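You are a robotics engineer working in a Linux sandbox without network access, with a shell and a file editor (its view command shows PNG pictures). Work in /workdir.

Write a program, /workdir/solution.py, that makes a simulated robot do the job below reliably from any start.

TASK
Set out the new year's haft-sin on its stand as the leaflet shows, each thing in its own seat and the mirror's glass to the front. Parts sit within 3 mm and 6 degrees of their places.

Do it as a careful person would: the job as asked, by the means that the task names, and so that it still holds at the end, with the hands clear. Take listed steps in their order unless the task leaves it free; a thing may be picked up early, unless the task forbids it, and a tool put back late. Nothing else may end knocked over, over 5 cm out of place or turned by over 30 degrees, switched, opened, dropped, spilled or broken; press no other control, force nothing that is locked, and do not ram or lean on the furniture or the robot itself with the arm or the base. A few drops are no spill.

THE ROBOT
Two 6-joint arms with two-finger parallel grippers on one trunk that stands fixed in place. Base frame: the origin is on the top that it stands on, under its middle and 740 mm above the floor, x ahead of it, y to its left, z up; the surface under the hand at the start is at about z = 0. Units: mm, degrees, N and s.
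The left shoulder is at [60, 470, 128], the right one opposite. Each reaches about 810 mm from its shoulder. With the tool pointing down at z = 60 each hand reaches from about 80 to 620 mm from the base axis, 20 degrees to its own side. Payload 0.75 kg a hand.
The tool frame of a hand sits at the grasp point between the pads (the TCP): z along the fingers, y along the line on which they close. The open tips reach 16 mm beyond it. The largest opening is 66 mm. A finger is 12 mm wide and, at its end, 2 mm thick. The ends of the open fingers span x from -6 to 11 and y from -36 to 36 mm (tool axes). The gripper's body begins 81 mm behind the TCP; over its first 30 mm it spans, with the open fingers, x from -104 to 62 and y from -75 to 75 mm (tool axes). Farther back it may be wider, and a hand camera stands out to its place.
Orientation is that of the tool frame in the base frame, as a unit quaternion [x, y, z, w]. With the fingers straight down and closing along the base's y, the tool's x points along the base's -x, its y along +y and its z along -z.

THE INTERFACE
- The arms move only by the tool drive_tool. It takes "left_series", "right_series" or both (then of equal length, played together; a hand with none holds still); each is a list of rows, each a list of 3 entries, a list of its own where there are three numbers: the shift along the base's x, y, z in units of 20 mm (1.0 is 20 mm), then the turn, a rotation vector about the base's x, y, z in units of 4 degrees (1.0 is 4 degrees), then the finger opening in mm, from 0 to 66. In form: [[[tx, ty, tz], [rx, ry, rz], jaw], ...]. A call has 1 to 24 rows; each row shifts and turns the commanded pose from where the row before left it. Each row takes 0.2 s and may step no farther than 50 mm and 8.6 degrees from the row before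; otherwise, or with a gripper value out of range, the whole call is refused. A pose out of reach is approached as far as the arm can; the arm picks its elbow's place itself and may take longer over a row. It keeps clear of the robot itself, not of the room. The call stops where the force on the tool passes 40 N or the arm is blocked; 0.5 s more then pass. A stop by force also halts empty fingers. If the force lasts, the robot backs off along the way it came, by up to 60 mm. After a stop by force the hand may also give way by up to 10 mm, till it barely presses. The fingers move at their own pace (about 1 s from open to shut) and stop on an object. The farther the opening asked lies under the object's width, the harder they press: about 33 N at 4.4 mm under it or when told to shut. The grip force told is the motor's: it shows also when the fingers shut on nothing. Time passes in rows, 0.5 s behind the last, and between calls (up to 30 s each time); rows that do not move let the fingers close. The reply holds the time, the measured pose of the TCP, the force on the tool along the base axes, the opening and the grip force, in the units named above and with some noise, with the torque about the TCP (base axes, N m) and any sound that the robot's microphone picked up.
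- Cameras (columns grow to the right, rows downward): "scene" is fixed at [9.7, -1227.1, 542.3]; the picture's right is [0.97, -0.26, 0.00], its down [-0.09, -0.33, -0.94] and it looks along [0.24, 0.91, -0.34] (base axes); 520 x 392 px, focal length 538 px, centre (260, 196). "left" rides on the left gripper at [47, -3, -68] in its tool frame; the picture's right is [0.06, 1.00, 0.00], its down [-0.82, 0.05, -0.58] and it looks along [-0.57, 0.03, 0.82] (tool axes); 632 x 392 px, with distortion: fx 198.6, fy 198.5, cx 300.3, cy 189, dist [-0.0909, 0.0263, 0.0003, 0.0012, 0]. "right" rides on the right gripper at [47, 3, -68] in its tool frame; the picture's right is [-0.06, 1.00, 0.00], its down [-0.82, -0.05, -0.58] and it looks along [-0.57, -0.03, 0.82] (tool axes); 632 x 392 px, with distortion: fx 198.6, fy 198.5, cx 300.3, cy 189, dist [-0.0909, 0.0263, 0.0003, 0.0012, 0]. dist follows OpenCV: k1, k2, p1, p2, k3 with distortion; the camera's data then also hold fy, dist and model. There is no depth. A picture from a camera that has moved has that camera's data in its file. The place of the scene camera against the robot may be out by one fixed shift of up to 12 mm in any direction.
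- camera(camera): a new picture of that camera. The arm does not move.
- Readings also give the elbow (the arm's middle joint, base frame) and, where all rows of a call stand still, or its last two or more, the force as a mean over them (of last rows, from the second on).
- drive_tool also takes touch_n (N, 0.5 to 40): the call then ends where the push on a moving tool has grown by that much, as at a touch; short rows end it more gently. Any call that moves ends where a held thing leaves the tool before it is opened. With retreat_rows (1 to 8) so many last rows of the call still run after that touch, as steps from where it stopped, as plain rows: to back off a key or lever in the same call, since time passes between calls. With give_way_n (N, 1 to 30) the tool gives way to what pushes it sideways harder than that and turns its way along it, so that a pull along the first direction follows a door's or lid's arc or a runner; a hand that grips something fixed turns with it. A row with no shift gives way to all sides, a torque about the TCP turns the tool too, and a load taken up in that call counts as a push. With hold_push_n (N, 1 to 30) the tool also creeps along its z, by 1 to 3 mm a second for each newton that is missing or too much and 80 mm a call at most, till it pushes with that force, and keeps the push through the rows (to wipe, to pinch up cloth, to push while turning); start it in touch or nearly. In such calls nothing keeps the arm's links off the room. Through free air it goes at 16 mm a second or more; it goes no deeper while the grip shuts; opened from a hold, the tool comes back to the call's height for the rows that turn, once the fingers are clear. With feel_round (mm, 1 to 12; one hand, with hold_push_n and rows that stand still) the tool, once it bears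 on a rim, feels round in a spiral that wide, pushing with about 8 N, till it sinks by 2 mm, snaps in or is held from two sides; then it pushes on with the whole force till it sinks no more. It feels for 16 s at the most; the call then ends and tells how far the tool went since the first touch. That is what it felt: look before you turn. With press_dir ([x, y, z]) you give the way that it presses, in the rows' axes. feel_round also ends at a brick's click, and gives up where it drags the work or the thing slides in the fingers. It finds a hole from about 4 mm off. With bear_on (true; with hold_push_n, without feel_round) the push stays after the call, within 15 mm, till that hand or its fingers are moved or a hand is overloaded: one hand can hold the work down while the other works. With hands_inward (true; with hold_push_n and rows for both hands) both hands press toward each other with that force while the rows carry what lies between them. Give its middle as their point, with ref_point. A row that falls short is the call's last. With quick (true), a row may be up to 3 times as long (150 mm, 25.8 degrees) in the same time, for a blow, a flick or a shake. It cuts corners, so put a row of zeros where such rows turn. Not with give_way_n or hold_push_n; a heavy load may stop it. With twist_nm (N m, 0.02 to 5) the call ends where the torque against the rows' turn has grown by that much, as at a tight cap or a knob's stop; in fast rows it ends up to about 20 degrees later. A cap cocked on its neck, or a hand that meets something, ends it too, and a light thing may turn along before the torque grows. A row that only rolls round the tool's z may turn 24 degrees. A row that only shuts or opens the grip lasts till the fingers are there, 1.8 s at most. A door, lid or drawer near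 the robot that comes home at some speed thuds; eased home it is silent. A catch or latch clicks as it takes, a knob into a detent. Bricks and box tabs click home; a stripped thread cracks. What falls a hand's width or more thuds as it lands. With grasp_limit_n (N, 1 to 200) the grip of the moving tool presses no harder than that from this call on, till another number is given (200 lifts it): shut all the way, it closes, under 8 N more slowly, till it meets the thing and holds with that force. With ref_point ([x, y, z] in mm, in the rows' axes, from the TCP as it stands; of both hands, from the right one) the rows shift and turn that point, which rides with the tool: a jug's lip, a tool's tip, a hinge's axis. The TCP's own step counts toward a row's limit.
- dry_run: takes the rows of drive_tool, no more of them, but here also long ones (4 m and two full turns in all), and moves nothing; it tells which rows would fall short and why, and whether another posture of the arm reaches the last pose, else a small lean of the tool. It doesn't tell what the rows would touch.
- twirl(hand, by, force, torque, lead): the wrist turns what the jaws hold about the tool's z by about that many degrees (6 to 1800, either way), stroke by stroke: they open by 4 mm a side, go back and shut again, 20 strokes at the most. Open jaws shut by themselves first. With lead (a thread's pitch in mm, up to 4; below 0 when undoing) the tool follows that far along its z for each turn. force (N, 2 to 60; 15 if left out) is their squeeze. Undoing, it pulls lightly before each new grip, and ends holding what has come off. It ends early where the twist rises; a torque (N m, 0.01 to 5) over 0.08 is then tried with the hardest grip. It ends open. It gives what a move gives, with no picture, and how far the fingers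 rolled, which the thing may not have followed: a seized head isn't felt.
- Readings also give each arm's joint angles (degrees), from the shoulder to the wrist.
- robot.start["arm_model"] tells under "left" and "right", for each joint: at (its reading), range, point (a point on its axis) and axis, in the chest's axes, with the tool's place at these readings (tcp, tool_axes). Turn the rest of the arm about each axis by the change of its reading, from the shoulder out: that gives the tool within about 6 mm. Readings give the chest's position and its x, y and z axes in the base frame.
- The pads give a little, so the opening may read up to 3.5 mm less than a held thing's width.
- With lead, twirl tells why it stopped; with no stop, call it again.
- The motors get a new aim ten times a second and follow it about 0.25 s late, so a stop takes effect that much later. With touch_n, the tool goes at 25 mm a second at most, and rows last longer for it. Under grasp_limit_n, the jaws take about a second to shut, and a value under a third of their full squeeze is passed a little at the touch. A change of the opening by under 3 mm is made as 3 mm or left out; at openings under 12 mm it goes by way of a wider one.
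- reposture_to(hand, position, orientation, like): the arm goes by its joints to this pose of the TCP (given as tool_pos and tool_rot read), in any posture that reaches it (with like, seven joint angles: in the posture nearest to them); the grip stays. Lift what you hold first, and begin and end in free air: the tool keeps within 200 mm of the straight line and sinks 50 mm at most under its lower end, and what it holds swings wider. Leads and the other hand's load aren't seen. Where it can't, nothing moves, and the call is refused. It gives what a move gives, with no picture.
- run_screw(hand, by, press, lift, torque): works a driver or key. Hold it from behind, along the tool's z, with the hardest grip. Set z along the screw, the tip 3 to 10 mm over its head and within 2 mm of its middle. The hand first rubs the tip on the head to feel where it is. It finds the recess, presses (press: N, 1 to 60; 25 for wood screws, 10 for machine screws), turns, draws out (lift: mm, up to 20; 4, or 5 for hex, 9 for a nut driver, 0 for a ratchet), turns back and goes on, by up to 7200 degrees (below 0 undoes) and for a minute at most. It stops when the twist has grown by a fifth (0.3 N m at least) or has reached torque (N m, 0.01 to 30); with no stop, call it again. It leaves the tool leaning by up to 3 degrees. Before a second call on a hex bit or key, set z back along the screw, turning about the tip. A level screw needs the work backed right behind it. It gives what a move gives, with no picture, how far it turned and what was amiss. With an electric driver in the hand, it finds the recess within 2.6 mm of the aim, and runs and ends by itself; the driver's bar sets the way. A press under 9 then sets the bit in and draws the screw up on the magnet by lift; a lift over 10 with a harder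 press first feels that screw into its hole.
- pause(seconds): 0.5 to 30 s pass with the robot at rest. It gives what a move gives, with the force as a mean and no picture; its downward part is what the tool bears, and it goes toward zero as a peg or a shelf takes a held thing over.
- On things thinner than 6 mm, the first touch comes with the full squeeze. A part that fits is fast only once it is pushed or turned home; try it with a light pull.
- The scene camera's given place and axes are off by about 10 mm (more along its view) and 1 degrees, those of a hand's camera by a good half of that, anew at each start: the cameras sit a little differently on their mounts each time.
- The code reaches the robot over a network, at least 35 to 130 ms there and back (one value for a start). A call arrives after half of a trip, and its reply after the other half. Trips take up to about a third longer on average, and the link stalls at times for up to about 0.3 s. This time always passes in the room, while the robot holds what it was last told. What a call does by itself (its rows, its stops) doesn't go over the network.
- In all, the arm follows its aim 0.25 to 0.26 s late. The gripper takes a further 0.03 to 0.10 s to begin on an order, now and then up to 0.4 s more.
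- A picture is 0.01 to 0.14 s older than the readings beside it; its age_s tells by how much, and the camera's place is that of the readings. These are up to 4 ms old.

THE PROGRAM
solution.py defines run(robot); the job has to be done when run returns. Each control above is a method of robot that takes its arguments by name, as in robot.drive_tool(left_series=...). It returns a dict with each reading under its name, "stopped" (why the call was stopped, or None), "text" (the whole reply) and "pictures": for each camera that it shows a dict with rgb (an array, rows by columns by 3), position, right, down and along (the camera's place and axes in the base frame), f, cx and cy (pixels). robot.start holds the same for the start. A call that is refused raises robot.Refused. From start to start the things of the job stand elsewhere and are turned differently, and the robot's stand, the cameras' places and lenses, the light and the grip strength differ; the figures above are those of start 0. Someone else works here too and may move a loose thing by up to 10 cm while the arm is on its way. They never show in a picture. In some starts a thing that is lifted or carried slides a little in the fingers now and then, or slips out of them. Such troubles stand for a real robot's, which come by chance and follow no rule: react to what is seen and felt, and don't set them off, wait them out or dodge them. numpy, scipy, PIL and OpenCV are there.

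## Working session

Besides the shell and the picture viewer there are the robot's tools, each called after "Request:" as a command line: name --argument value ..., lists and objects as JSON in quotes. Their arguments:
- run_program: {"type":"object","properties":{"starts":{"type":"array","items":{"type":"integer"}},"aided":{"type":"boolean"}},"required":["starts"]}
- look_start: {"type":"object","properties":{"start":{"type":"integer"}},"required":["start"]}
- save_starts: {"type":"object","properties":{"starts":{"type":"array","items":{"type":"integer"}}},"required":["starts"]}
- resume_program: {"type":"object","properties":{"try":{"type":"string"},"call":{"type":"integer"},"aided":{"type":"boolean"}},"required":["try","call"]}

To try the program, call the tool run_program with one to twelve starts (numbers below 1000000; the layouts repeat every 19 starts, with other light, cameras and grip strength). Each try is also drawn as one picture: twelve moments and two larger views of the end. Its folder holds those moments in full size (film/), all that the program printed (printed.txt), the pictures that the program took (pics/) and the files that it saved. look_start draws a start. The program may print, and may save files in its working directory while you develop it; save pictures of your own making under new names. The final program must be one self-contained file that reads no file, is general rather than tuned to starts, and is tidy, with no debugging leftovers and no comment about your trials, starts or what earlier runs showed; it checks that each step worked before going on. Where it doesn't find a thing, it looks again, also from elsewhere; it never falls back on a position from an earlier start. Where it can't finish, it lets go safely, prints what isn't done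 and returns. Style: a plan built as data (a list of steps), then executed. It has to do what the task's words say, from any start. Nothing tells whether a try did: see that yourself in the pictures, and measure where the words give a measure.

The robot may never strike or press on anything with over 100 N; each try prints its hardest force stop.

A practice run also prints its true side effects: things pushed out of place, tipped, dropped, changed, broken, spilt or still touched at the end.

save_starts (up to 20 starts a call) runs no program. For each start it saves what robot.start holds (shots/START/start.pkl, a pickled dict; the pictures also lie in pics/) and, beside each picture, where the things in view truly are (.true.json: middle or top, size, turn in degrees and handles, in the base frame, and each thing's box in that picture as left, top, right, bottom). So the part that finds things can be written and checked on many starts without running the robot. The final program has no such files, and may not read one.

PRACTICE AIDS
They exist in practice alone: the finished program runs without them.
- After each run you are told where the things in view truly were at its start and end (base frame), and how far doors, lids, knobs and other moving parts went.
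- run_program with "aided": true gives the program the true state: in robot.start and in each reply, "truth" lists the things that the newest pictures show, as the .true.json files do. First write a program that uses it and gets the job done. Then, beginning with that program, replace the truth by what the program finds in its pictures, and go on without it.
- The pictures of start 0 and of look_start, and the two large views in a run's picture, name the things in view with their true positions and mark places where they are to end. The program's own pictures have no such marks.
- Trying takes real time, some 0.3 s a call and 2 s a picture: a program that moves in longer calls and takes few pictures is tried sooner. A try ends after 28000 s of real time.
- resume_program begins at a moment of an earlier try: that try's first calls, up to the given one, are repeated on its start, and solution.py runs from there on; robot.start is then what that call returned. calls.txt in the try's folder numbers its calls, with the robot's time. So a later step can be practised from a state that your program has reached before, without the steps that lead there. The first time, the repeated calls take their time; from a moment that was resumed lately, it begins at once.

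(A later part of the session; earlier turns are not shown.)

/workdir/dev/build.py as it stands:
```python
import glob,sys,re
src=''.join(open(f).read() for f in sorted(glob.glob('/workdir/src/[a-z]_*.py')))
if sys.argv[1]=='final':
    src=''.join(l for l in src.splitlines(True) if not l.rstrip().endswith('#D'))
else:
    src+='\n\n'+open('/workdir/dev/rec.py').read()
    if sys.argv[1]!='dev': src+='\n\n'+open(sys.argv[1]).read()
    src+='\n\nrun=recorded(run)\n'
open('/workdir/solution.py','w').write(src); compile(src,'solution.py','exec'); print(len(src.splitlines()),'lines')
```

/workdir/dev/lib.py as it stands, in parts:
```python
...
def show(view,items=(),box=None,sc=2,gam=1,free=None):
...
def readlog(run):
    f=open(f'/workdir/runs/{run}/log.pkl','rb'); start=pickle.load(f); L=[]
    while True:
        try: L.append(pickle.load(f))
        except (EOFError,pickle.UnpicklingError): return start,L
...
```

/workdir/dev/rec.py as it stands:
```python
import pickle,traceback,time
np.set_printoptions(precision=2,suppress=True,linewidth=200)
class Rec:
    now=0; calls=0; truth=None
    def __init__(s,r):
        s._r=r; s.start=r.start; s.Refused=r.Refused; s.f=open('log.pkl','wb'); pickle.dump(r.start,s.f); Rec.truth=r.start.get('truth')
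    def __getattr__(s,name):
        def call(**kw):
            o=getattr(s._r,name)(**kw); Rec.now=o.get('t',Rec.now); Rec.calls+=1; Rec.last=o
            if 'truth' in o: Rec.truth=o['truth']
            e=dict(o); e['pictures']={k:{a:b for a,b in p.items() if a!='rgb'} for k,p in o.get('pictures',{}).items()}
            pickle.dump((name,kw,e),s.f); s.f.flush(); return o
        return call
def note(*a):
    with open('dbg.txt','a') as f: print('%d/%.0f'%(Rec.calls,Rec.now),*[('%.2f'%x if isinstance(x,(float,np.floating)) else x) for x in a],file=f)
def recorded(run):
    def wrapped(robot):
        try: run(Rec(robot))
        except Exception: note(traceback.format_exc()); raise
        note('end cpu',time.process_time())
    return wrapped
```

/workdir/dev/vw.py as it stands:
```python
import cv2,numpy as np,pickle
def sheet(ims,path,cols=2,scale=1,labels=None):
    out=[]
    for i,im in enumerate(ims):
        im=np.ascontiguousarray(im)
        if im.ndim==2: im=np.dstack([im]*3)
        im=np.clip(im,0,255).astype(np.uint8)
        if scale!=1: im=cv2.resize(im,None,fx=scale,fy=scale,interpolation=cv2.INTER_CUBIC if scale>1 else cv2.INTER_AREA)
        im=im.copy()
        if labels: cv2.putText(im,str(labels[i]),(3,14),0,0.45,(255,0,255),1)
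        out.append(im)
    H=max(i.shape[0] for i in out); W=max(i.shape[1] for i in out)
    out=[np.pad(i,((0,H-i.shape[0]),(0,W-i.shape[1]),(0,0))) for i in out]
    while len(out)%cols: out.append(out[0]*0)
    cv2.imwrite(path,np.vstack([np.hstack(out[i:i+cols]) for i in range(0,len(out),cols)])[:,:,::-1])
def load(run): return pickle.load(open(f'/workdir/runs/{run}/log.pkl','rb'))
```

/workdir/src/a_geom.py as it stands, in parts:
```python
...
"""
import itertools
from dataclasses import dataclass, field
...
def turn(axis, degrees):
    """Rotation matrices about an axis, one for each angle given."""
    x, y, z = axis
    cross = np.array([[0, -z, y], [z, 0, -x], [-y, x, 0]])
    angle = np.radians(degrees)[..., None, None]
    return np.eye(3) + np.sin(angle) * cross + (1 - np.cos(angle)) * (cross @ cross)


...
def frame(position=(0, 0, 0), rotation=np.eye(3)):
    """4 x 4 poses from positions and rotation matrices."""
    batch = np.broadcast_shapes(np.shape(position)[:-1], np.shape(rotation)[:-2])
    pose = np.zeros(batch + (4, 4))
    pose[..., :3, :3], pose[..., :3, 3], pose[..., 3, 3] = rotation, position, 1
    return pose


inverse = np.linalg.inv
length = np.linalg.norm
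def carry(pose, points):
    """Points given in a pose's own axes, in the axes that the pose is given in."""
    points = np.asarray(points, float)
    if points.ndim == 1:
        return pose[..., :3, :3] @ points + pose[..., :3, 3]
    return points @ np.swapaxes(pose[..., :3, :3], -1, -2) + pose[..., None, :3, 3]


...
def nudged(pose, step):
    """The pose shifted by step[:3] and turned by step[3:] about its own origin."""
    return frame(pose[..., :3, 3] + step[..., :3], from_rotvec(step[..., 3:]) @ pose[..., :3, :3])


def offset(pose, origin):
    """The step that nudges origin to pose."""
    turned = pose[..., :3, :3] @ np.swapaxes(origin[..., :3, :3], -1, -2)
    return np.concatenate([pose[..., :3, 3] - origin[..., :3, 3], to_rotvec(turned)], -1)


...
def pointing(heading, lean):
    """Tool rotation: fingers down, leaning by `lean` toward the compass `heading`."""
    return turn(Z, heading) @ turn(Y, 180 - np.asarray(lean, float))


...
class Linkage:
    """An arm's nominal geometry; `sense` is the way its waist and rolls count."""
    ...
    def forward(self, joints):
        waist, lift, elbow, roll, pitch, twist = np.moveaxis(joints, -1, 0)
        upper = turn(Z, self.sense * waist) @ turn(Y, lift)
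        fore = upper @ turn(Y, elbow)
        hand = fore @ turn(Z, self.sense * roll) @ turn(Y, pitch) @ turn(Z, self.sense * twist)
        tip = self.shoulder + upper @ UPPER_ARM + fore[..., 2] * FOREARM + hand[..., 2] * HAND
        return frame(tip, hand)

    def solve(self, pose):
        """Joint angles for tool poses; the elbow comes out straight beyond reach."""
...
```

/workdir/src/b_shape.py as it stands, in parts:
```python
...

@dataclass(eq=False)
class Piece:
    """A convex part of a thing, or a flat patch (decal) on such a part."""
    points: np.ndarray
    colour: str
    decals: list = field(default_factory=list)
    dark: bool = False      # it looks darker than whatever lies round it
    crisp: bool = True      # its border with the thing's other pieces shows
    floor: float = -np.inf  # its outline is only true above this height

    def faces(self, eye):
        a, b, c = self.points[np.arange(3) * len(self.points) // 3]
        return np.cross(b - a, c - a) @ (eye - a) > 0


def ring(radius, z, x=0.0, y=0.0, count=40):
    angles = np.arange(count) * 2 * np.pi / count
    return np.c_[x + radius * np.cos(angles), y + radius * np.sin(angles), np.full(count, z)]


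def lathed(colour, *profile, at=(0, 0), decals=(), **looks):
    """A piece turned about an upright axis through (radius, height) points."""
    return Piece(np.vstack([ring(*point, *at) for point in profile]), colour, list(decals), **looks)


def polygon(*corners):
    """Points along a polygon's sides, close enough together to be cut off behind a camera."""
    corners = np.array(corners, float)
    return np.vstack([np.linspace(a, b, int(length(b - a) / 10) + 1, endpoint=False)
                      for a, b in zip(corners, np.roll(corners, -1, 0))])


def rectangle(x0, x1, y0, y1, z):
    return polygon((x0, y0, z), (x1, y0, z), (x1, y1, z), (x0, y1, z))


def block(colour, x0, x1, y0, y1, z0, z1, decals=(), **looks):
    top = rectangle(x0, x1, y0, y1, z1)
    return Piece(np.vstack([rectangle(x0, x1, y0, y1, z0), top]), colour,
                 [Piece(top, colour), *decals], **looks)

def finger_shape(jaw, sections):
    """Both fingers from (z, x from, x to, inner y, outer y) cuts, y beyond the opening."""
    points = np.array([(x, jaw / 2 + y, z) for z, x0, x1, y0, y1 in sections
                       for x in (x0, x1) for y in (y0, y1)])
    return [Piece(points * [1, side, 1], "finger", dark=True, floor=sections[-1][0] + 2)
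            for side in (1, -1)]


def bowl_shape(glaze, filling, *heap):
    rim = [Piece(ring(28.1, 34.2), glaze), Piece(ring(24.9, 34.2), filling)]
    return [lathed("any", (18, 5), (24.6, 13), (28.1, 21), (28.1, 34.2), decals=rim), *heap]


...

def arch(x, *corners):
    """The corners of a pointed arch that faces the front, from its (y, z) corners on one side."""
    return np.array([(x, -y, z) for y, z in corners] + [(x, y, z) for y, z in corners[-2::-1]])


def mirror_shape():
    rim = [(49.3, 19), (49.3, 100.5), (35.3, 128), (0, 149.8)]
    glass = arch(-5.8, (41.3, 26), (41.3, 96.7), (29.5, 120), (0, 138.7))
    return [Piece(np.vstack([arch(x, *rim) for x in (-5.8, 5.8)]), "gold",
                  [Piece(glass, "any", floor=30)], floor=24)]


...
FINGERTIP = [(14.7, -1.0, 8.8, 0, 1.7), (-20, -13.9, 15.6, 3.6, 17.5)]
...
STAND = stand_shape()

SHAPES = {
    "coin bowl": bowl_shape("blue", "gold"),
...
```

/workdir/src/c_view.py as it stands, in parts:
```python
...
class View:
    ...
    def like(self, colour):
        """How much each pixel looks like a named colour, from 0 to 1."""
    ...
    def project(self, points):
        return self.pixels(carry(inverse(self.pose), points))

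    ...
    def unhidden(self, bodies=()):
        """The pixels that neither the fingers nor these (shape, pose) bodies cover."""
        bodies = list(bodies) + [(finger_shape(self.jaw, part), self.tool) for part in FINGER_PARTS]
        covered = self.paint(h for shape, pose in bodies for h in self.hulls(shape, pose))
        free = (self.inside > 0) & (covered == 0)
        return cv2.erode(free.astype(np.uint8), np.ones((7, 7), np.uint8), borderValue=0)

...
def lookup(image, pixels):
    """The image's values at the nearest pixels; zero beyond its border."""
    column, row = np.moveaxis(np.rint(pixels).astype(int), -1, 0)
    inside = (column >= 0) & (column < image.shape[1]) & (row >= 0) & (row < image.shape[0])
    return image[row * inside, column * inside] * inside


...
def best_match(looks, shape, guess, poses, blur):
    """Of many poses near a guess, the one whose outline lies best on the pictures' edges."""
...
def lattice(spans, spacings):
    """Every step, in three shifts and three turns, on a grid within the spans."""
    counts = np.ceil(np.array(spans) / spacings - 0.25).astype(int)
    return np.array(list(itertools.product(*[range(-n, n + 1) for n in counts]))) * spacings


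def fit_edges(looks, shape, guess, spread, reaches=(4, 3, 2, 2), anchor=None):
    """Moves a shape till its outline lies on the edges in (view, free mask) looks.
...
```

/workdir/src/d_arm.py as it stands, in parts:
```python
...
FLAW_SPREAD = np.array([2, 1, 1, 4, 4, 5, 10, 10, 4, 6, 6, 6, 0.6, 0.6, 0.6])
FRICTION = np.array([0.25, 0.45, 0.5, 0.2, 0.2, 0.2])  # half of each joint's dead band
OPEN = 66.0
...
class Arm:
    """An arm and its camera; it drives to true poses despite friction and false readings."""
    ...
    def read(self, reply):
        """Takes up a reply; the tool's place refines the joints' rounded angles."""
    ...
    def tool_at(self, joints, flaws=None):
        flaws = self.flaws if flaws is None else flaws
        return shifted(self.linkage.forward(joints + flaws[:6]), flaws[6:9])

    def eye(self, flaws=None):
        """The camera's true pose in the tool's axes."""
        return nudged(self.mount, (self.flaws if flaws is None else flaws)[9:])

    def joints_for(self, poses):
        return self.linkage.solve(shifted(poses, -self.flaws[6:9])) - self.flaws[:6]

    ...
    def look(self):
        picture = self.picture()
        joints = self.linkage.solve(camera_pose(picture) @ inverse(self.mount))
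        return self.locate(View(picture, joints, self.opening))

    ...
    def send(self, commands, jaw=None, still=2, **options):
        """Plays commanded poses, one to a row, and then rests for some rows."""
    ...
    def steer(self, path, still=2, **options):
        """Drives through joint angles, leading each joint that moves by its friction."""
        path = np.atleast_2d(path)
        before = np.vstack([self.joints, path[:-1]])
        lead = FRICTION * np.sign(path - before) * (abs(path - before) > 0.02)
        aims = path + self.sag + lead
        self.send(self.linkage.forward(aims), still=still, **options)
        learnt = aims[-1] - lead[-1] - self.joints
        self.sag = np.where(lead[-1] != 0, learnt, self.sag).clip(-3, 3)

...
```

```bash
cd /workdir && cat > dev/sq.sh <<'EOF'
sed 's/  */ /g; s/\[ /[/g; s/ \]/]/g; s/\b0\.\([0-9]\)/.\1/g; s/-\?0\. /0 /g'
EOF
grep RES runs/010_start2/dbg.txt | sh dev/sq.sh; head -40 runs/010_start2/dbg.txt | grep line | sh dev/sq.sh
```

```text
17/26 RES left 0 True 8 [-.23 .2] [-.22 -.06 -.4] [-.45 .2 -.5] dq [.01 .81 .11 0 -.19 0.] sag [.17 -.88 -.2 .11 -.28 .05]
32/47 RES left 1 False 12 [-.09 -1.52] [1.21 -2.18 2.3] [1.07 -2.22 2.7] dq [-.02 .68 -.04 -.11 -.34 0.] sag [.05 -.81 -1.03 -.17 -.3 .12]
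47/69 RES left 2 False 12 [.87 -.14] [3.09 -1.55 .4] [4.69 -2.68 .61] dq [.02 1.04 -.06 -.29 -.51 0.] sag [.23 -.64 -.86 -.19 -.51 .21]
62/90 RES left 0 False 12 [-.66 2.11] [.15 .5 4.7] [.57 .07 3.4] dq [-.02 .11 .31 -.01 -.59 0.] sag [-.18 -.84 -.01 -.03 -.62 -.06]
67/99 RES left 1 True 2 [-.19 .4] [.47 .65 2.9] [-.37 1.77 2.3] dq [-.02 -.01 .5 -.11 -.54 0.] sag [-.07 -1.21 -.15 -.33 -.59 .07]
82/121 RES left 2 False 12 [1.31 .68] [.6 -1.01 -1.09] [-.84 -1.32 -1.1] dq [.03 1.14 -.01 .41 -.22 -.3] sag [-.09 -.81 -.38 .35 -.14 -.1]
97/142 RES left 0 False 12 [.94 .04] [1.37 -1.62 .2] [1.73 -2.23 .1] dq [-.01 .88 -.06 .1 -.34 .2] sag [-.13 -.95 -.57 -.01 -.26 .27]
112/165 RES left 1 False 12 [-21.62 24.9] [-18.73 22.32 -.46] [-14.58 18.25 -9.33] dq [-.01 2.07 -3.8 0 .63 -.3] sag [-.05 -3. 3. .05 -2.48 -1.94]
123/184 RES left 2 True 8 [.03 .33] [.26 .24 -1.1] [-.38 1.59 -1.39] dq [-.02 1.07 0 -.01 -.08 0.] sag [-.13 -.71 -.62 -.2 .06 -.27]
129/197 RES right 0 True 2 [.05 .13] [.61 .58 4.7] [1.41 1.93 5.3] dq [.01 .18 -.11 -.1 .1 0.] sag [-.12 -1. -.81 -.03 -.16 .04]
144/219 RES right 1 False 12 [-8.52 -15.13] [-9.96 -17.39 5.3] [-10.08 -17.71 -5.8] dq [.02 -1.82 3.09 -.09 -.99 .5] sag [.1 1.39 -3. -.01 1.39 -.18]
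148/227 RES right 2 True 1 [.17 -.09] [-.18 .28 1.] [-.18 1.24 1.] dq [-.01 .63 -.03 .14 .01 0.] sag [-.02 -1. -.47 -.01 -.08 .1]
155/238 RES right 0 True 4 [.05 -.22] [-.41 -1.1 3.81] [-.52 -1.22 3.71] dq [.01 .01 .38 0 -.03 0.] sag [-.11 -1.35 .13 .09 -.1 -.05]
170/260 RES right 1 False 12 [.44 3.98] [2.43 4.31 1.91] [3.82 4.66 1.31] dq [-.01 -.01 .32 -.3 -.67 0.] sag [-.08 -2.34 1.06 .02 -1.23 -.43]
185/281 RES right 2 False 12 [1.76 1.29] [1.16 1.06 2.2] [.39 .06 2.] dq [-.04 .53 0 .18 .18 -.1] sag [-.21 -.87 -.38 .06 .19 -.03]
196/298 RES right 0 True 8 [.13 .42] [0 2.45 1.1] [-.12 2.32 .8] dq [.07 .57 -.01 .09 -.39 .1] sag [.11 -.9 -.31 -.03 -.18 .26]
211/319 RES right 1 False 12 [-2. -1.75] [-2.77 -3.69 -2.3] [-3.43 -5.54 -4.] dq [0 .04 1.11 -.1 -.31 0.] sag [-.17 -1.53 -.33 -.07 .27 -.11]
216/328 RES right 2 True 2 [.44 -.22] [-.15 -1.14 -.5] [-1.24 -2.05 -.89] dq [-.02 1.12 .07 -.01 .17 0.] sag [-.03 -1. 0 .09 .07 -.31]
7/12 line [2.36 -8.14] dz 13.22 dq [.15 .07 2.43 -.01 -4.59 .05]
8/14 line [-.9 .75] dz 2.10 dq [.02 .01 .39 .08 -.17 .05]
9/15 line [.27 -1.46] dz -3.59 dq [.05 -.65 .37 -.01 -.75 .05]
10/16 line [.48 .65] dz -3.30 dq [.02 -.63 .4 -.22 -.34 .05]
11/18 line [0 -1.21] dz -.70 dq [.01 -.58 .82 .11 -1.15 .05]
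12/19 line [-3.07 4.45] dz 3.32 dq [.01 -.12 .82 .21 .38 .05]
13/20 line [-.17 1.06] dz 2.21 dq [.01 -.03 .47 -.09 -.26 .05]
14/21 line [-.58 .18] dz 1.61 dq [0 -.02 .35 .11 -.28 .05]
15/23 line [.23 -.2] dz 1.10 dq [-.02 -.1 .37 0 -.47 .05]
18/29 line [1.17 2.5] dz 19.60 dq [-.13 -1.75 7.12 -.01 -6.35 -.32]
19/30 line [1.51 .05] dz -7.70 dq [-.1 -.57 -.22 -.03 .01 -.22]
20/32 line [-1.42 -.74] dz .80 dq [-.09 .17 -.18 .7 .23 -.22]
21/33 line [1.09 .95] dz 1.30 dq [-.09 .21 -.22 -.1 .28 -.22]
22/34 line [.97 -1.13] dz .70 dq [-.11 .22 -.16 .3 -.23 -.22]
23/35 line [-1.31 1.73] dz 2.81 dq [-.08 .26 -.21 .28 .81 -.22]
24/37 line [-.26 -1.75] dz .90 dq [-.08 .27 -.23 .58 -.12 -.22]
25/38 line [-.62 .46] dz 2.41 dq [-.1 .29 -.2 .37 .41 -.22]
26/39 line [.96 -2.12] dz 1.00 dq [-.08 .29 -.16 .38 -.46 -.22]
27/40 line [.52 .27] dz 2.90 dq [-.07 .28 -.01 .08 0 -.22]
28/42 line [-.96 .77] dz 2.21 dq [-.09 .05 .2 .38 .12 -.22]
29/43 line [-.84 .53] dz 2.21 dq [-.08 .04 .26 .38 -.01 -.22]
33/51 line [.32 -.13] dz 26.00 dq [-.27 .84 4.19 .5 -5.46 -.25]
34/52 line [-.33 -.51] dz 2.01 dq [.35 .3 -.01 -.49 -.05 .25]
35/53 line [-1.85 -.56] dz -2.09 dq [.11 -.31 -.01 .29 .17 -.05]
36/54 line [.08 .55] dz .01 dq [.11 -.02 .01 -.31 .08 -.05]
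37/56 line [-.17 -.63] dz .20 dq [.11 .02 .02 -.06 -.13 -.05]
38/57 line [-.61 1.09] dz .61 dq [.03 .04 .03 -.1 .27 -.05]
39/58 line [.53 -.51] dz .40 dq [-.03 .03 .07 .02 -.27 -.15]
40/60 line [-.28 .87] dz .71 dq [-.04 .01 .11 .01 .07 -.25]
41/61 line [.21 -.95] dz .60 dq [-.05 .01 .15 .21 -.41 -.35]
42/62 line [1.42 1.23] dz 1.10 dq [-.05 .04 .16 -.39 -.18 -.35]
43/63 line [-.19 -1.01] dz 1.20 dq [-.09 .05 .21 .39 -.45 -.45]
44/64 line [.98 1.7] dz .11 dq [-.09 -.18 .24 -.31 -.12 -.45]
48/72 line [1.86 .65] dz 22.20 dq [-.33 -1.28 6.54 .28 -5.78 -.19]
49/73 line [.73 2.21] dz -6.69 dq [-.07 -.95 .43 -.2 .04 -.09]
50/75 line [.31 -2.31] dz .50 dq [-.08 -.13 .34 .3 -.85 .01]
51/76 line [-1.24 2.64] dz .71 dq [-.07 -.11 .31 .2 .41 .01]
```

```bash
cd /workdir/dev && cat > cmdq.py <<'EOF'
from lib import *
def series(run,side):
    start,L=readlog(run); s=-1 if side=='left' else 1; K=Linkage((60,-s*470,128),s); T=None; out=[]
    class A: pass
    a=A(); a.side=side; a.linkage=K
    for n,kw,o in L:
        if n=='reposture_to' and kw['hand']==side: T=frame(kw['position'],Rotation.from_quat(kw['orientation']).as_matrix())
        elif n=='drive_tool' and side+'_series' in kw and T is not None:
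            for r in kw[side+'_series']: T=nudged(T,np.r_[np.array(r[0])*20,np.array(r[1])*4])
        elif n!='pause' or T is None: continue
        Arm.read(a,o); out.append((o['t'],len(kw.get(side+'_series',[])),K.solve(T),a.joints.copy()))
    return out
if __name__=='__main__':
    S=series('010_start2','left')
    for (t0,_,c0,q0),(t,n,c,q) in list(zip(S,S[1:]))[0:45]: print('%.1f'%(t-t0),n,'dc',(c-c0)[:5].round(2),'dq',(q-q0)[:5].round(2),'e',(c-q)[:5].round(2))
EOF
python cmdq.py | sh sq.sh
```

```text
7.1 24 dc [60.63 53.57 -41.52 0 -12.3] dq [59.82 52.53 -39.07 .01 -12.79] e [.4 .33 -2.39 -.01 .42]
1.3 3 dc [.15 -.45 3.43 .01 -4.59] dq [.13 .06 2.04 -.09 -4.43] e [.42 -.18 -1. .09 .26]
1.3 3 dc [-.25 .75 -.5 .23 .65] dq [-.03 .66 .01 .09 .58] e [.2 -.08 -1.51 .24 .32]
1.2 3 dc [-.03 -1.32 .01 .09 -.74] dq [.02 -.02 -.03 .21 -.41] e [.15 -1.38 -1.47 .11 -.01]
1.3 3 dc [.02 -.39 -.03 -.57 .49] dq [.02 -.05 -.42 -.33 .81] e [.15 -1.72 -1.08 -.12 -.32]
1.3 3 dc [.02 -.58 .9 .2 -1.55] dq [0 -.45 -.01 -.1 -1.53] e [.18 -1.84 -.18 .18 -.34]
1.2 3 dc [0 .45 .82 .31 .78] dq [0 -.09 .35 .3 .64] e [.17 -1.3 .29 .19 -.2]
1.3 3 dc [0 .61 -.5 -.47 .25] dq [.01 0 .12 -.2 .02] e [.16 -.68 -.33 -.09 .02]
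1.3 3 dc [.01 .19 .12 .51 .1] dq [.02 .07 -.03 .11 .19] e [.15 -.57 -.18 .32 -.07]
1.6 5 dc [.02 .95 -.03 -.2 -.2] dq [.01 .81 .11 0 -.19] e [.16 -.43 -.32 .11 -.08]
1.5 4 dc [.01 -.45 .11 0 -.19] dq [.01 .02 -.01 0 .09] e [.16 -.89 -.2 .11 -.36]
3.3 13 dc [-9.4 4.82 -25.97 4.81 -14.03] dq [-9.03 4.4 -24.84 4.89 -14.14] e [-.21 -.47 -1.33 .03 -.25]
1.2 3 dc [.25 -2.65 8.13 -.2 -6.36] dq [-.03 -1.18 7.34 .02 -6.37] e [.07 -1.94 -.54 -.19 -.24]
1.3 3 dc [-.03 -.68 -.5 -.52 -.21] dq [-.01 -.74 -.04 -.73 -.22] e [.06 -1.89 -1.01 .02 -.23]
1.2 3 dc [-.01 .45 -.04 .83 .44] dq [.01 -.05 .04 .8 -.05] e [.04 -1.39 -1.08 .05 .26]
1.3 3 dc [.01 -.05 .04 -.79 .05] dq [.01 -.01 -.06 -.4 .51] e [.03 -1.43 -.99 -.34 -.2]
1.3 3 dc [.01 -.01 -.06 -.04 -.79] dq [-.02 -.03 .05 .02 -1.04] e [.07 -1.4 -1.1 -.4 .05]
1.2 3 dc [-.02 -.03 .05 .22 .98] dq [0 -.02 .02 -.3 .92] e [.05 -1.42 -1.06 .12 .1]
1.3 3 dc [0 -.02 .02 .21 -.75] dq [.02 -.02 -.03 .21 -.52] e [.02 -1.42 -1.01 .12 -.13]
1.3 3 dc [.02 .62 -.03 .06 .59] dq [-.02 0 -.04 0 .86] e [.06 -.8 -1. .19 -.39]
1.2 3 dc [-.02 .21 -.04 .12 -1.01] dq [-.01 .01 -.15 .3 -.46] e [.05 -.6 -.9 .01 -.95]
1.3 3 dc [-.01 .27 -.15 -.56 .18] dq [.01 .22 -.21 -.3 -.12] e [.03 -.56 -.83 -.25 -.64]
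1.3 3 dc [.01 -.45 -.21 .49 .41] dq [0 .01 -.06 0 .13] e [.05 -1.02 -.99 .25 -.37]
1.2 3 dc [0 .01 -.06 .1 .24] dq [.02 0 -.05 .31 -.04] e [.03 -1.01 -1. .04 -.08]
1.7 5 dc [.02 1.34 -.05 -.2 -.2] dq [-.02 .68 -.04 -.11 -.34] e [.07 -.35 -1. -.05 .06]
1.4 4 dc [-.02 -.45 -.04 -.11 -.34] dq [.01 .09 -.25 0 .26] e [.04 -.88 -.79 -.16 -.54]
3.3 13 dc [-2.92 -31.05 48.97 -3.75 7.71] dq [-2.4 -30.81 48.54 -3.99 7.14] e [-.48 -1.12 -.35 .08 .04]
1.2 3 dc [-.27 1.74 4.19 .9 -5.86] dq [-.62 .53 4.2 .99 -5.41] e [-.14 .09 -.37 -.01 -.41]
1.3 3 dc [.85 .29 -.5 -.89 .2] dq [.24 .62 -.01 -.78 -.21] e [.47 -.24 -.86 -.12 0.]
1.3 3 dc [-.25 -1.22 -.01 .89 .15] dq [0 -.29 -.02 .6 .09] e [.22 -1.16 -.85 .17 .06]
1.2 3 dc [0 .45 -.02 -.51 .1] dq [0 -.04 -.01 -.24 .21] e [.22 -.67 -.85 -.09 -.05]
1.3 3 dc [0 -.04 -.01 .54 -.5] dq [.08 -.01 -.01 .04 -.4] e [.14 -.7 -.86 .41 -.15]
1.3 3 dc [.08 -.01 -.01 -.44 .7] dq [.06 .01 -.04 -.12 .53] e [.17 -.72 -.82 .09 .01]
1.3 3 dc [.06 .01 -.04 -.03 -.58] dq [.02 .02 -.04 .01 -.34] e [.21 -.74 -.82 .05 -.23]
1.2 3 dc [.02 .02 -.04 -.08 .61] dq [0 0 -.04 -.2 .48] e [.22 -.71 -.83 .17 -.09]
1.3 3 dc [0 0 -.04 .51 -.62] dq [.01 -.03 -.02 .6 -.23] e [.22 -.68 -.85 .07 -.48]
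1.3 3 dc [.01 -.03 -.02 -.9 .43] dq [.04 -.01 -.05 -.78 .27] e [.18 -.71 -.82 -.05 -.31]
1.2 3 dc [.04 .64 -.05 .6 -.57] dq [-.01 .22 -.03 .7 -.33] e [.23 -.29 -.84 -.14 -.55]
1.3 3 dc [-.01 -.45 -.03 -.88 .59] dq [0 .03 -.23 -.65 .34] e [.23 -.77 -.64 -.38 -.3]
1.6 5 dc [0 1.63 -.23 .2 -.2] dq [.02 1.04 -.06 -.29 -.51] e [.21 -.18 -.8 .11 .02]
1.5 4 dc [.02 -.45 -.06 -.29 -.51] dq [.05 .03 -.02 -.28 -.43] e [.17 -.66 -.84 .1 -.07]
3.2 13 dc [15.21 37.13 -59.79 -.79 32.97] dq [15.24 37.17 -59.86 -.59 33.14] e [.14 -.7 -.78 -.11 -.24]
1.3 3 dc [-.83 -2.18 7.55 .68 -6.18] dq [-.27 -.33 6.12 .48 -5.82] e [-.43 -2.55 .65 .1 -.6]
1.3 3 dc [.25 -.71 -.5 -.75 .83] dq [.01 -.82 .09 -.5 .9] e [-.18 -2.45 .07 -.16 -.66]
1.2 3 dc [.01 .45 .09 .53 -.94] dq [-.01 -.03 .02 .1 -1.26] e [-.17 -1.97 .13 .27 -.34]
```

```bash
cd /workdir && cat > dev/x_fine.py <<'EOF'
def run(robot):
    rng=np.random.default_rng(0)
    A=[Arm(robot,side) for side in ('left','right')]
    for a in A:
        T=frame((280,-a.linkage.sense*450,260),pointing(0,0)); a.read(robot.reposture_to(hand=a.side,position=list(T[:3,3]),orientation=[0,1,0,0])); a.command=T
    a=A[0]; T=frame((300,60,130),pointing(-50,15)); a.steer(np.linspace(a.joints,a.joints_for(T),16)[1:],still=5)
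    R=[]
    def mv(tag,d,rows=1,still=2,**kw):
        c=a.linkage.solve(a.command); q=a.joints.copy()
        a.send(a.linkage.forward(np.linspace(c,c+d,rows+1)[1:]) if rows else [],still=still,**kw); R.append((tag,c,q,c+d,a.joints.copy()))
    E=np.eye(6)
    for rows in (1,4,12):
        for k in range(10): mv(('sh',rows),E[1]*1.6*(-1)**k,rows)
    for k in range(10): mv(('sh0.2',1),E[1]*.2*(1 if k<5 else -1),1)
    for k in range(8): mv(('zero',0),E[1]*0,0,1)
    for sz in (.03,.1,.3):
        for k in range(16): mv(('wr',sz),(E[3]+E[4])*sz*(1 if k<8 else -1),1)
    for k in range(10): mv(('wr8',.8),(E[3]+E[4])*.8*(-1)**k,8)
    for k in range(8): mv(('touch',1),E[1]*1.6*(-1)**k,1,touch_n=20)
    pickle.dump(R,open('R.pkl','wb'))
EOF
python dev/build.py dev/x_fine.py
```

```text
677 lines
```

Request:
run_program --starts '[2]' --aided true

```text
start 2: the program ran to its end; ended at 197 s after 121 calls; force stops 0; side effects: none; picture: runs/011_start2/film.png
truly, at the start (base frame, mm): white sumac bowl middle [146.0, -101.0, 21.0], turned -30.0 degrees; small yellow bowl middle [340.0, 451.0, 17.0], turned 28.0 degrees; blue coin bowl middle [520.0, 318.0, 25.0], turned -43.0 degrees; small purple bowl middle [336.0, -323.0, 23.0], turned -128.0 degrees; pink pudding bowl middle [346.0, -220.0, 23.0], turned -46.0 degrees; teal sprout bowl middle [228.0, 351.0, 37.0], turned 120.0 degrees; green oleaster bowl middle [187.0, -326.0, 23.0], turned -11.0 degrees; small red apple middle [320.0, 308.0, 26.0], turned -6.0 degrees; garlic bulb middle [437.0, -278.0, 26.0], turned 113.0 degrees; red wooden egg middle [483.0, 459.0, 24.0], turned 30.0 degrees; blue wooden egg middle [486.0, 5.0, 30.0], turned 2.0 degrees; arched mirror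 middle [505.0, -275.0, 81.0], turned -90.0 degrees; brass candlestick middle [410.0, 342.0, 40.0], turned -8.0 degrees; red candle middle [510.0, -65.0, 49.0], turned -90.0 degrees; brass candlestick middle [489.0, 222.0, 40.0], turned 33.0 degrees; red candle middle [510.0, -135.0, 49.0], turned -90.0 degrees
truly, at the end (base frame, mm): white sumac bowl middle [146.0, -101.0, 21.0], turned -30.0 degrees; small yellow bowl middle [340.0, 451.0, 17.0], turned 28.0 degrees; blue coin bowl middle [520.0, 318.0, 25.0], turned -43.0 degrees; small purple bowl middle [336.0, -323.0, 23.0], turned -128.0 degrees; pink pudding bowl middle [346.0, -220.0, 23.0], turned -46.0 degrees; teal sprout bowl middle [228.0, 351.0, 37.0], turned 120.0 degrees; green oleaster bowl middle [187.0, -326.0, 23.0], turned -11.0 degrees; small red apple middle [320.0, 308.0, 26.0], turned -6.0 degrees; garlic bulb middle [437.0, -278.0, 26.0], turned 113.0 degrees; red wooden egg middle [483.0, 459.0, 24.0], turned 30.0 degrees; blue wooden egg middle [486.0, 5.0, 30.0], turned 2.0 degrees; arched mirror middle [505.0, -275.0, 81.0], turned -90.0 degrees; brass candlestick middle [410.0, 342.0, 40.0], turned -8.0 degrees; red candle middle [510.0, -65.0, 49.0], turned -90.0 degrees; brass candlestick middle [489.0, 222.0, 40.0], turned 33.0 degrees; haft-sin stand middle [336.0, 10.0, 24.0], turned -90.0 degrees
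```

```bash
cd /workdir && python - <<'EOF' | sh dev/sq.sh
import pickle,numpy as np
from itertools import groupby
np.set_printoptions(precision=2,suppress=True,linewidth=200)
R=pickle.load(open('runs/011_start2/R.pkl','rb'))
for k,g in groupby(R,key=lambda r:r[0]):
    g=list(g); e=np.array([r[3]-r[4] for r in g]); print(k)
    for j in range(6):
        if j in(1,3,4) or np.ptp(e[:,j])>.1: print('  e%d'%j,np.rint(e[:,j]*100).astype(int))
EOF
```

```text
('sh', 1)
 e0 [30 32 32 29 28 26 23 16 11 12]
 e1 [-19 -160 -9 -163 -29 -183 -47 -199 -39 -163]
 e2 [-115 -96 -98 -84 -70 -64 -56 -46 -44 -48]
 e3 [-2 -11 -21 -3 -3 -14 -15 6 8 19]
 e4 [-28 -29 -11 -50 -5 -47 -10 -49 -8 -29]
 e5 [40 40 40 30 20 20 20 0 -10 -20]
('sh', 4)
 e1 [-14 -173 -24 -170 -57 -184 -24 -176 -41 -170]
 e2 [-55 -53 -50 -57 -48 -48 -49 -45 -48 -46]
 e3 [8 17 -12 -2 -2 -13 7 -13 7 -4]
 e4 [-21 -35 13 -19 -51 -38 11 -6 -30 -29]
 e5 [0 0 0 0 0 0 -10 -10 -10 -10]
('sh', 12)
 e1 [-56 -150 -52 -179 -63 -178 -50 -192 -44 -194]
 e2 [-44 -47 -44 -38 -36 -37 -40 -32 -39 -38]
 e3 [7 -23 6 -14 6 -2 17 -12 8 -22]
 e4 [-35 -10 -16 -11 -38 -31 -42 -46 -13 -43]
 e5 [-10 10 10 10 10 10 10 10 10 10]
('sh0.2', 1)
 e1 [-172 -149 -129 -109 -88 -110 -127 -144 -162 -181]
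 e3 [-2 -2 -2 -2 -21 -21 -21 -22 -12 -12]
 e4 [-28 -10 -19 -6 -28 -50 -27 -50 -22 -30]
 e5 [10 10 0 10 0 10 10 10 10 10]
('zero', 0)
 e1 [-180 -181 -179 -177 -177 -173 -172 -171]
 e3 [-12 -11 -11 -11 -11 -12 -12 -3]
 e4 [-30 -27 -26 -27 -26 -25 -25 -26]
 e5 [10 10 10 0 0 0 0 0]
('wr', .03)
 e1 [-169 -167 -164 -161 -160 -159 -158 -154 -152 -152 -148 -145 -143 -142 -139 -140]
 e2 [-22 -22 -24 -24 -24 -24 -24 -27 -28 -26 -32 -37 -36 -36 -36 -31]
 e3 [0 4 6 9 12 15 18 21 18 15 12 9 6 3 0 -3]
 e4 [-23 -22 -17 -15 -13 -10 -7 -4 -8 -10 -12 -15 -19 -22 -26 -46]
('wr', .1)
 e1 [-141 -137 -133 -131 -131 -129 -126 -123 -122 -121 -119 -118 -120 -119 -114 -113]
 e2 [-25 -29 -34 -31 -34 -36 -41 -44 -44 -45 -46 -46 -47 -47 -48 -46]
 e3 [7 17 27 -14 -4 6 18 28 18 8 -2 -12 -22 -32 8 -2]
 e4 [-38 -22 -6 -5 3 11 3 13 3 -8 -19 -30 -10 -20 -29 -38]
('wr', .3)
 e1 [-114 -116 -114 -110 -110 -111 -107 -106 -106 -103 -105 -103 -103 -102 -99 -100]
 e2 [-45 -45 -46 -47 -47 -46 -54 -54 -51 -54 -52 -53 -51 -53 -56 -51]
 e3 [28 -3 27 -3 27 -13 17 36 6 -23 -3 -33 7 -23 -14 -44]
 e4 [-7 -16 13 -10 20 -8 31 11 -27 -16 -34 -45 -24 -16 -39 -72]
 e5 [0 0 0 0 0 0 0 0 0 0 0 0 -10 -10 -10 0]
('wr8', .8)
 e1 [-99 -96 -98 -97 -99 -95 -99 -94 -92 -94]
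 e3 [26 -3 -4 -2 17 -22 -21 -1 8 -3]
 e4 [15 -18 -30 -32 -10 -33 -28 -10 20 -10]
 e5 [10 10 10 10 10 10 30 30 20 20]
('touch', 1)
 e1 [-7 -166 -50 -188 -67 -200 -42 -178]
 e2 [-49 -51 -57 -51 -52 -57 -63 -66]
 e3 [-2 -3 7 8 -12 -3 -2 6]
 e4 [-2 -17 21 24 -3 -9 14 0]
```

```bash
cd /workdir && python - <<'EOF'
s=open('src/b_shape.py').read()
a=s.index("SHAPES = {")
s=s[:a]+'''
@dataclass(eq=False)
class Kind:
    """A kind of thing, in its own axes: origin under its foot, z up."""
    name: str
    shape: list
    signs: list          # (colour, points) to know it by; "not red" is for points round it
    radius: float
    height: float
    hold: float          # the height at which it is gripped
    width: float         # how wide it is there
    squeeze: float       # the force that it is gripped with
    count: int = 1
    round: bool = True


def spots(*rings):
    return np.vstack([ring(radius, z, count=12 if radius > 5 else 3) for radius, z in rings])


def bowl(name, glaze, filling, height=34, *heap):
    rim = [Piece(ring(28.1, 34.2), glaze), Piece(ring(24.9, 34.2), filling)]
    shape = [lathed("any", (18, 5), (24.6, 13), (28.1, 21), (28.1, 34.2), decals=rim), *heap]
    signs = [(filling, spots((5, 34), (18, 34))), (glaze, spots((26.5, 34))),
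             ("not " + filling, spots((40, 34)))]
    return Kind(name, shape, signs, 28.3, height, hold=27, width=56.2, squeeze=20)


def egg(name, paint):
    heights, radii = [0, 4, 10, 17, 25, 33, 40, 45, 48], [7, 11.5, 15.9, 18.7, 18.9, 16.6, 13, 7.5, 2]
    cuts = [0, 25, 28.7, 36.2, 38.2, 48]
    shape = [lathed(colour, *[(np.interp(z, heights, radii), z)
                              for z in [low, high] + [z for z in heights if low < z < high]])
             for colour, low, high in zip([paint, "gold"] * 3, cuts, cuts[1:])]
    signs = [(paint, spots((2, 42), (9, 41))), ("not " + paint, spots((26, 28)))]
    return Kind(name, shape, signs, 19, 48, hold=22, width=38, squeeze=20)


APPLE = Kind("apple", [lathed("red", (9, 0), (17.6, 8), (20.9, 19), (19, 32.5)),
                       lathed("red", (19, 32.5), (10, 38))],
             [("red", spots((4, 30), (12, 28), (18, 24))), ("not red", spots((28, 22)))],
             21.3, 42, hold=26, width=41, squeeze=14)
GARLIC = Kind("garlic", [lathed("lilac", (10, 0), (16.3, 6), (19.7, 14.4), (17.7, 22), (7, 29)),
                         lathed("lilac", (7, 29), (3.9, 40), crisp=False)],
              [("lilac", spots((4, 24), (10, 20), (16, 16))), ("not lilac", spots((27, 16)))],
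              20.5, 40, hold=17, width=39, squeeze=14)
STICK = Kind("candlestick",
             [lathed("gold", (15, 0), (15, 5.2), (7, 13), crisp=False),
              lathed("gold", (7, 13), (8.1, 22), (5.7, 36), crisp=False),
              lathed("gold", (6, 37), (9.2, 41), (6, 46), crisp=False),
              lathed("gold", (16.9, 49.2), (16.9, 51.2), crisp=False),
              lathed("gold", (11.1, 51.2), (11.1, 66.5), crisp=False,
                     decals=[Piece(ring(6.9, 66.5), "any", dark=True)])],
             [("gold", spots((2, 25), (13, 50))), ("gold", spots((11, 4))), ("gold", spots((9, 65))),
              ("not gold", spots((25, 56)))],
             17, 67, hold=59, width=22.2, squeeze=25, count=2)
CANDLE = Kind("candle", [lathed("red", (5.9, 0), (6.2, 77.5), (2.4, 85.3))],
              [("red", spots((2, 55), (2, 75))), ("red", spots((2, 28), (2, 40))),
               ("not red", spots((16, 75)))],
              6.5, 90, hold=66, width=12.4, squeeze=18, count=2)
MIRROR = Kind("mirror", mirror_shape(),
              [("gold", arch(0, (31, 124), (15, 135), (0, 144))),
               ("gold", [(0, 45, z) for z in range(40, 110, 15)]),
               ("gold", [(0, -45, z) for z in range(40, 110, 15)])],
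              50, 150, hold=140, width=11.6, squeeze=33, round=False)
COIN_BOWL = bowl("coin bowl", "blue", "gold", 37)
SUMAC_BOWL = bowl("sumac bowl", "white", "wine", 41)
PURPLE_BOWL = bowl("purple bowl", "purple", "purple")
YELLOW_BOWL = bowl("yellow bowl", "gold", "gold")
PUDDING_BOWL = bowl("pudding bowl", "pink", "brown")
OLEASTER_BOWL = bowl("oleaster bowl", "green", "brown", 42)
SPROUT_BOWL = bowl("sprout bowl", "teal", "grass", 62, lathed("grass", (22, 35), (24, 56), floor=np.inf))
RED_EGG, BLUE_EGG = egg("red egg", "red"), egg("blue egg", "blue")
KINDS = [STICK, CANDLE, MIRROR, OLEASTER_BOWL, SPROUT_BOWL, PUDDING_BOWL, BLUE_EGG, RED_EGG,
         PURPLE_BOWL, COIN_BOWL, YELLOW_BOWL, SUMAC_BOWL, GARLIC, APPLE]


@dataclass(eq=False)
class Thing:
    """A thing in the room, and where it was last seen."""
    kind: Kind
    pose: np.ndarray

    @property
    def place(self):
        return self.pose[:3, 3]


'''
a=s.index("def bowl_shape"); b=s.index("def arch(")
s=s[:a]+s[b:]
open('src/b_shape.py','w').write(s)

s=open('src/d_arm.py').read()
s=s.replace('''FRICTION = np.array([0.25, 0.45, 0.5, 0.2, 0.2, 0.2])  # half of each joint's dead band''','''FRICTION = np.array([0.22, 0.55, 0.45, 0.05, 0.05, 0.15])  # how far a moving joint trails
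LEARNING = np.array([0.6, 0.8, 0.8, 0.3, 0.3, 0.5])      # how much of a miss is put down to sag''')
s=s.replace('''        learnt = aims[-1] - lead[-1] - self.joints
        self.sag = np.where(lead[-1] != 0, learnt, self.sag).clip(-3, 3)''','''        self.sag = (self.sag + LEARNING * (path[-1] - self.joints) * (lead[-1] != 0)).clip(-3, 3)''')
open('src/d_arm.py','w').write(s)
EOF
cat > src/e_see.py <<'EOF'


# --------------------------------------------------------------- calibration

@dataclass
class Sighting:
    """The stand or the fingers as a view showed them, and how far to trust that."""
    view: View
    seen: np.ndarray
    weight: np.ndarray

    @classmethod
    def of(cls, view, camera, fit, slack):
        doubt = 6 * inverse(fit.information + 1e-4 * np.eye(6)) + np.diag(np.square(np.repeat(slack, 3)))
        return cls(view, inverse(camera) @ fit.pose, np.linalg.cholesky(inverse(doubt)).T)


def sight_fingers(arm, view, span):
    """Finds the fingertips in a view, within a span of where the arm's camera expects them."""
    eye, shape, pose = arm.eye(), finger_shape(view.jaw, FINGERTIP), np.eye(4)
    close = copy.copy(view)
    close.pose = eye
    looks = [(close, view.inside)]
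    for reach, spacing, blur in ((span, 2, 2.5), (3, 1, 1)):
        steps = lattice([reach] * 3 + [0] * 3, spacing)
        pose = best_match(looks, shape, pose, nudged(pose, steps), blur)
    fit = fit_edges(looks, shape, pose, [5, 5, 5, 1, 1, 2], (4, 3, 2, 2))
    note('  fingers',arm.side,fit.hits,fit.share,offset(fit.pose,np.eye(4))) #D
    return Sighting.of(view, eye, fit, (0.8, 0.8)) if fit.share > 0.7 else None


def sight_stand(view, guess, span, things=()):
    """Finds the stand in a view whose direction may be out by some degrees."""
    looks, pose = [(view, view.unhidden((t.kind.shape, t.pose) for t in things))], guess
    for spans, spacings, blur in (([0, 0, 0, span, span, span], 1.2, 3),
                                  ([0, 0, 2 * span, 1.8, 1.8, 1.8], [1, 1, 4, 0.6, 0.6, 0.6], 1.5)):
        steps = nudged(view.pose, lattice(spans, spacings)) @ inverse(view.pose)
        pose = best_match(looks, STAND, pose, steps @ pose, blur)
    fit = fit_edges(looks, STAND, pose, [15, 15, 15, 4, 4, 4], (6, 5, 4, 3, 3, 2, 2))
    note('  stand',fit.hits,fit.share,offset(fit.pose,guess)) #D
    return Sighting.of(view, view.pose, fit, (0.4, 0.08)) if fit.share > 0.6 and fit.hits > 120 else None


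def level_pose(x, y, yaw):
    return frame((x, y, 0), turn(Z, yaw))


def yaw_of(pose):
    return np.degrees(np.arctan2(pose[..., 1, 0] - pose[..., 0, 1], pose[..., 0, 0] + pose[..., 1, 1]))


def calibrate(arms, stand, of_stand, of_fingers):
    """Fits the arms' flaws and the stand's pose to the sightings; returns that pose."""
    def errors(values):
        pose, found = level_pose(*values[:3]), [values[2:3] / 5]
        for arm, flaws in zip(arms, values[3:].reshape(len(arms), -1)):
            found.append(flaws / FLAW_SPREAD)
            eye = arm.eye(flaws)
            for sightings, origin in ((of_stand[arm], pose), (of_fingers[arm], np.eye(4))):
                if sightings:
                    joints = np.array([s.view.joints for s in sightings])
                    tools = arm.tool_at(joints, flaws) if origin is pose else np.eye(4)
                    misses = offset(tools @ eye @ [s.seen for s in sightings], origin)
                    found.append(([s.weight for s in sightings] @ misses[..., None]).ravel())
        return np.concatenate(found)

    values = np.r_[stand[:2, 3], yaw_of(stand), np.ravel([arm.flaws for arm in arms])]
    for loss in ("soft_l1", "cauchy"):
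        values = least_squares(errors, values, loss=loss, f_scale=2.5, max_nfev=20).x
    note('calibrated',values[:3],np.percentile(abs(errors(values)),[50,90,100]),'\n',values[3:].reshape(2,-1)) #D
    for arm, flaws in zip(arms, values[3:].reshape(len(arms), -1)):
        arm.flaws = flaws
    return level_pose(*values[:3])


# ------------------------------------------------------------ finding things

STAND_SIGNS = [("wood", np.vstack([rectangle(-95, 95, -155, 155, 30)[::5], spots((60, 30))])),
               ("not wood", rectangle(-135, 135, -195, 195, 25)[::5])]


def resemblance(looks, signs, poses):
    """How well the pictures show the signs' colours for a thing at each pose, from 0 to 1."""
    score = np.ones(len(poses))
    for colour, points in signs:
        world, hits, seen = carry(poses, points), 0, 0.1 * len(points)
        for view, free in looks:
            pixels, rays = view.project(world), world - view.pose[:3, 3]
            weight = lookup(free, pixels) * (rays[..., 2] ** 2 / (rays ** 2).sum(-1)) ** 2
            hits += (lookup(view.like(colour.removeprefix("not ")), pixels) * weight).sum(1)
            seen += weight.sum(1)
        score *= 1 - hits / seen if colour.startswith("not ") else np.sqrt(hits / seen)
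    return score


def grid(xs, ys, spacing):
    x, y = np.meshgrid(np.arange(*xs, spacing), np.arange(*ys, spacing))
    return np.c_[x.ravel(), y.ravel(), np.zeros(x.size)]


def rough_stand(views):
    """The stand's pose as one arm's views show it by its colour, or None."""
    looks = [(view, view.unhidden()) for view in views]
    places = grid((200, 500), (-250, 250), 12)
    poses = frame(places[:, None], turn(Z, np.arange(-16, 17, 4))).reshape(-1, 4, 4)
    score = resemblance(looks, STAND_SIGNS, poses)
    note('rough stand',score.max(),offset(poses[score.argmax()],np.eye(4))) #D
    return poses[score.argmax()] if score.max() > 0.3 else None


def measure(looks, kind, guess, spread, search):
    """Fits a thing's outline, after trying poses up to `search` from the guess."""
    pose = guess
    lever = np.degrees(2 / max(kind.height, kind.radius))
    for spans, size, blur in ((search, 2.5, 2), (np.minimum(search, 2.5), 1, 1)):
        steps = lattice(spans, size * np.repeat([1, lever], 3))
        pose = best_match(looks, kind.shape, pose, nudged(pose, steps), blur)
    return fit_edges(looks, kind.shape, pose, spread, (3, 2, 2), anchor=guess)


def candidates(looks, kind, places):
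    """(merit, thing) for the likeliest of these places for a kind of thing."""
    colour, points = kind.signs[0]
    middle = [(0, 0, np.mean(points, 0)[2])]
    poses = frame(places[resemblance(looks, [(colour, middle)], frame(places)) > 0.35])
    score = resemblance(looks, kind.signs, poses)
    for _ in range(kind.count + 2):
        if not (score > 0.15).any():
            return
        best = poses[score.argmax()]
        near = sorted(looks, key=lambda look: -clearness(*look, carry(best, middle[0])))[:3]
        fit = measure(near, kind, best, [8, 8, 4, 2, 2, 0.01 if kind.round else 8], [5, 5, 2.5, 0, 0, 0])
        colours = resemblance(looks, kind.signs, fit.pose[None])[0]
        note('    cand',kind.name,fit.pose[:3,3],score.max(),colours,fit.share,fit.hits) #D
        yield max(score.max(), colours) * fit.share, Thing(kind, fit.pose)
        score[length(poses[:, :3, 3] - best[:3, 3], axis=1) < 30] = 0


def clearness(view, free, point):
    """How well a view shows the surroundings of a point."""
    around = point + ring(25, 0, count=8)
    ray = point - view.pose[:3, 3]
    return lookup(free, view.project(around)).mean() ** 2 * -ray[2] / length(ray) ** 2


def apart(a, b):
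    """Whether two things can both be where they were seen."""
    room = sum(thing.kind.radius if thing.kind.round else 8 for thing in (a, b))
    return length(a.place[:2] - b.place[:2]) > 0.7 * room


def find_things(looks, wanted, places, others=()):
    """The things of the wanted kinds (named once for each) that the pictures show."""
    ranked = sorted((found for kind in dict.fromkeys(wanted) for found in candidates(looks, kind, places)),
                    key=lambda found: -found[0])
    wanted, things = list(wanted), []
    for merit, thing in ranked:
        if merit > 0.15 and thing.kind in wanted and all(apart(thing, t) for t in [*things, *others]):
            wanted.remove(thing.kind)
            things.append(thing)
            note('  found',thing.kind.name,thing.place,merit) #D
    return things
EOF
sed -i 's/^import itertools/import copy\nimport itertools/' src/a_geom.py
cat > dev/x_survey.py <<'EOF'
SURVEY=[(330,400,0,-5),(200,330,-20,-20),(170,200,-30,-15),(260,130,0,-10),(370,100,-10,0),(430,140,10,10),(440,330,-20,8),(420,470,10,5),(300,480,30,-5)]
STANDV=[(-40,0,0,0,210),(-90,20,30,-40,200),(0,15,-20,0,220),(-60,-12,20,50,240),(30,0,0,-50,200),(-50,32,0,-60,210),(-130,5,0,20,230)]
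def run(robot):
    A=[Arm(robot,side) for side in ('left','right')]
    def go(a,T,**k):
        q=a.joints_for(T); n=int(max(abs(q-a.joints)/[4,4,5,7,7,7]))+2; a.steer(np.linspace(a.joints,q,n)[1:],**k)
    for a in A:
        T=frame((280,-a.linkage.sense*450,260),pointing(0,0)); a.read(robot.reposture_to(hand=a.side,position=list(T[:3,3]),orientation=[0,1,0,0])); a.command=T
    for a in A:
        s=-a.linkage.sense; V=[]
        for i,(x,y,h,l) in enumerate(SURVEY):
            go(a,frame((x,s*y,255),pointing(s*h,l)),jaw=66); V.append(a.look())
        st=rough_stand(V)
        for i,(h,l,dx,dy,z) in enumerate(STANDV):
            R=pointing(s*h,l); d=R@[-.1,0,1]; cam=st[:3,3]+[dx,s*dy,25]+d*(z+65-25)/d[2]
            go(a,frame(cam-R@[47,0,-69],R),jaw=[66,45,25][i%3],still=4); a.look()
        go(a,frame((280,s*450,260),pointing(0,0)),jaw=66)
EOF
python dev/build.py dev/x_survey.py && cd dev && python - <<'EOF'
from lib import *
exec(open('x_survey.py').read())
K=Linkage((60,470,128),-1)
for x,y,h,l in SURVEY: T=frame((x,y,255),pointing(h,l)); print(K.solve(T),length(K.forward(K.solve(T))-T).round(1))
for y0 in(-110,110):
  for h,l,dx,dy,z in STANDV:
    R=pointing(h,l); d=R@[-.1,0,1]; cam=np.array([336+dx,y0+dy,25])+d*(z+65-25)/d[2]; T=frame(cam-R@[47,0,-69],R); print(T[:3,3],K.solve(T),length(K.forward(K.solve(T))-T).round(1))
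EOF
```

```text
888 lines
[ 13.69 -11.89  98.04   1.2   98.7   13.82] 0.0
[ 38.66 -18.42 106.28   6.73 111.03  20.04] 0.0
[ 62.39  -4.79  91.74   8.28 105.65  33.74] 0.0
[ 55.39  11.04  71.18   8.45 103.36  56.94] 0.0
[ 50.04  29.    42.9   -0.   108.1   40.04] 0.0
[45.01 26.28 48.04 -8.3  99.8  53.18] 0.0
[20.24  3.66 80.76 -0.03 87.58  0.24] 0.0
[ 0.51 -3.   88.56 -0.91 89.53 10.47] 0.0
[ -4.19 -19.37 104.94   2.2   98.93  26.06] 0.0
[ 352.85 -124.14  206.  ] [ 63.76  56.02  11.23  -0.   112.74  23.76] 112.4
[ 366.   -102.21  216.24] [ 58.73  53.69  11.23  10.32  97.67 -28.32] 45.0
[ 280.96 -110.    230.52] [ 73.73  52.71  11.23 -15.44 111.04  67.52] 66.7
[ 387.24 -114.12  227.74] [ 60.7   56.23  11.23   0.18 124.53   0.78] 164.0
[ 355.92 -148.5   196.  ] [ 64.43  57.44  11.23  -0.   111.32  94.43] 130.2
[260.88 -80.47 241.39] [ 74.2   27.43  54.15 -13.43  69.27  25.69] 0.0
[334.86 -91.35 230.36] [ 62.44  52.79  11.23   5.06 113.99 -65.43] 81.8
[352.85  95.86 206.  ] [51.95 24.   60.67 -0.   95.33 11.95] 0.0
[366.   117.79 216.24] [ 42.85  11.36  79.88  15.02  75.35 -49.25] 0.0
[280.96 110.   230.52] [ 64.82   7.43  81.49 -13.6   84.72  65.32] 0.0
[387.24 105.88 227.74] [ 48.98  49.67  11.23  -3.01 130.84 -12.75] 1.0
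[355.92  71.5  196.  ] [53.4  29.21 54.1  -0.   96.68 83.4 ] 0.0
[260.88 139.53 241.39] [ 61.96 -14.33 108.66  -7.75  54.48  14.7 ] 0.0
[334.86 128.65 230.36] [ 48.91  15.28  69.44   4.95  94.48 -80.67] 0.0
```

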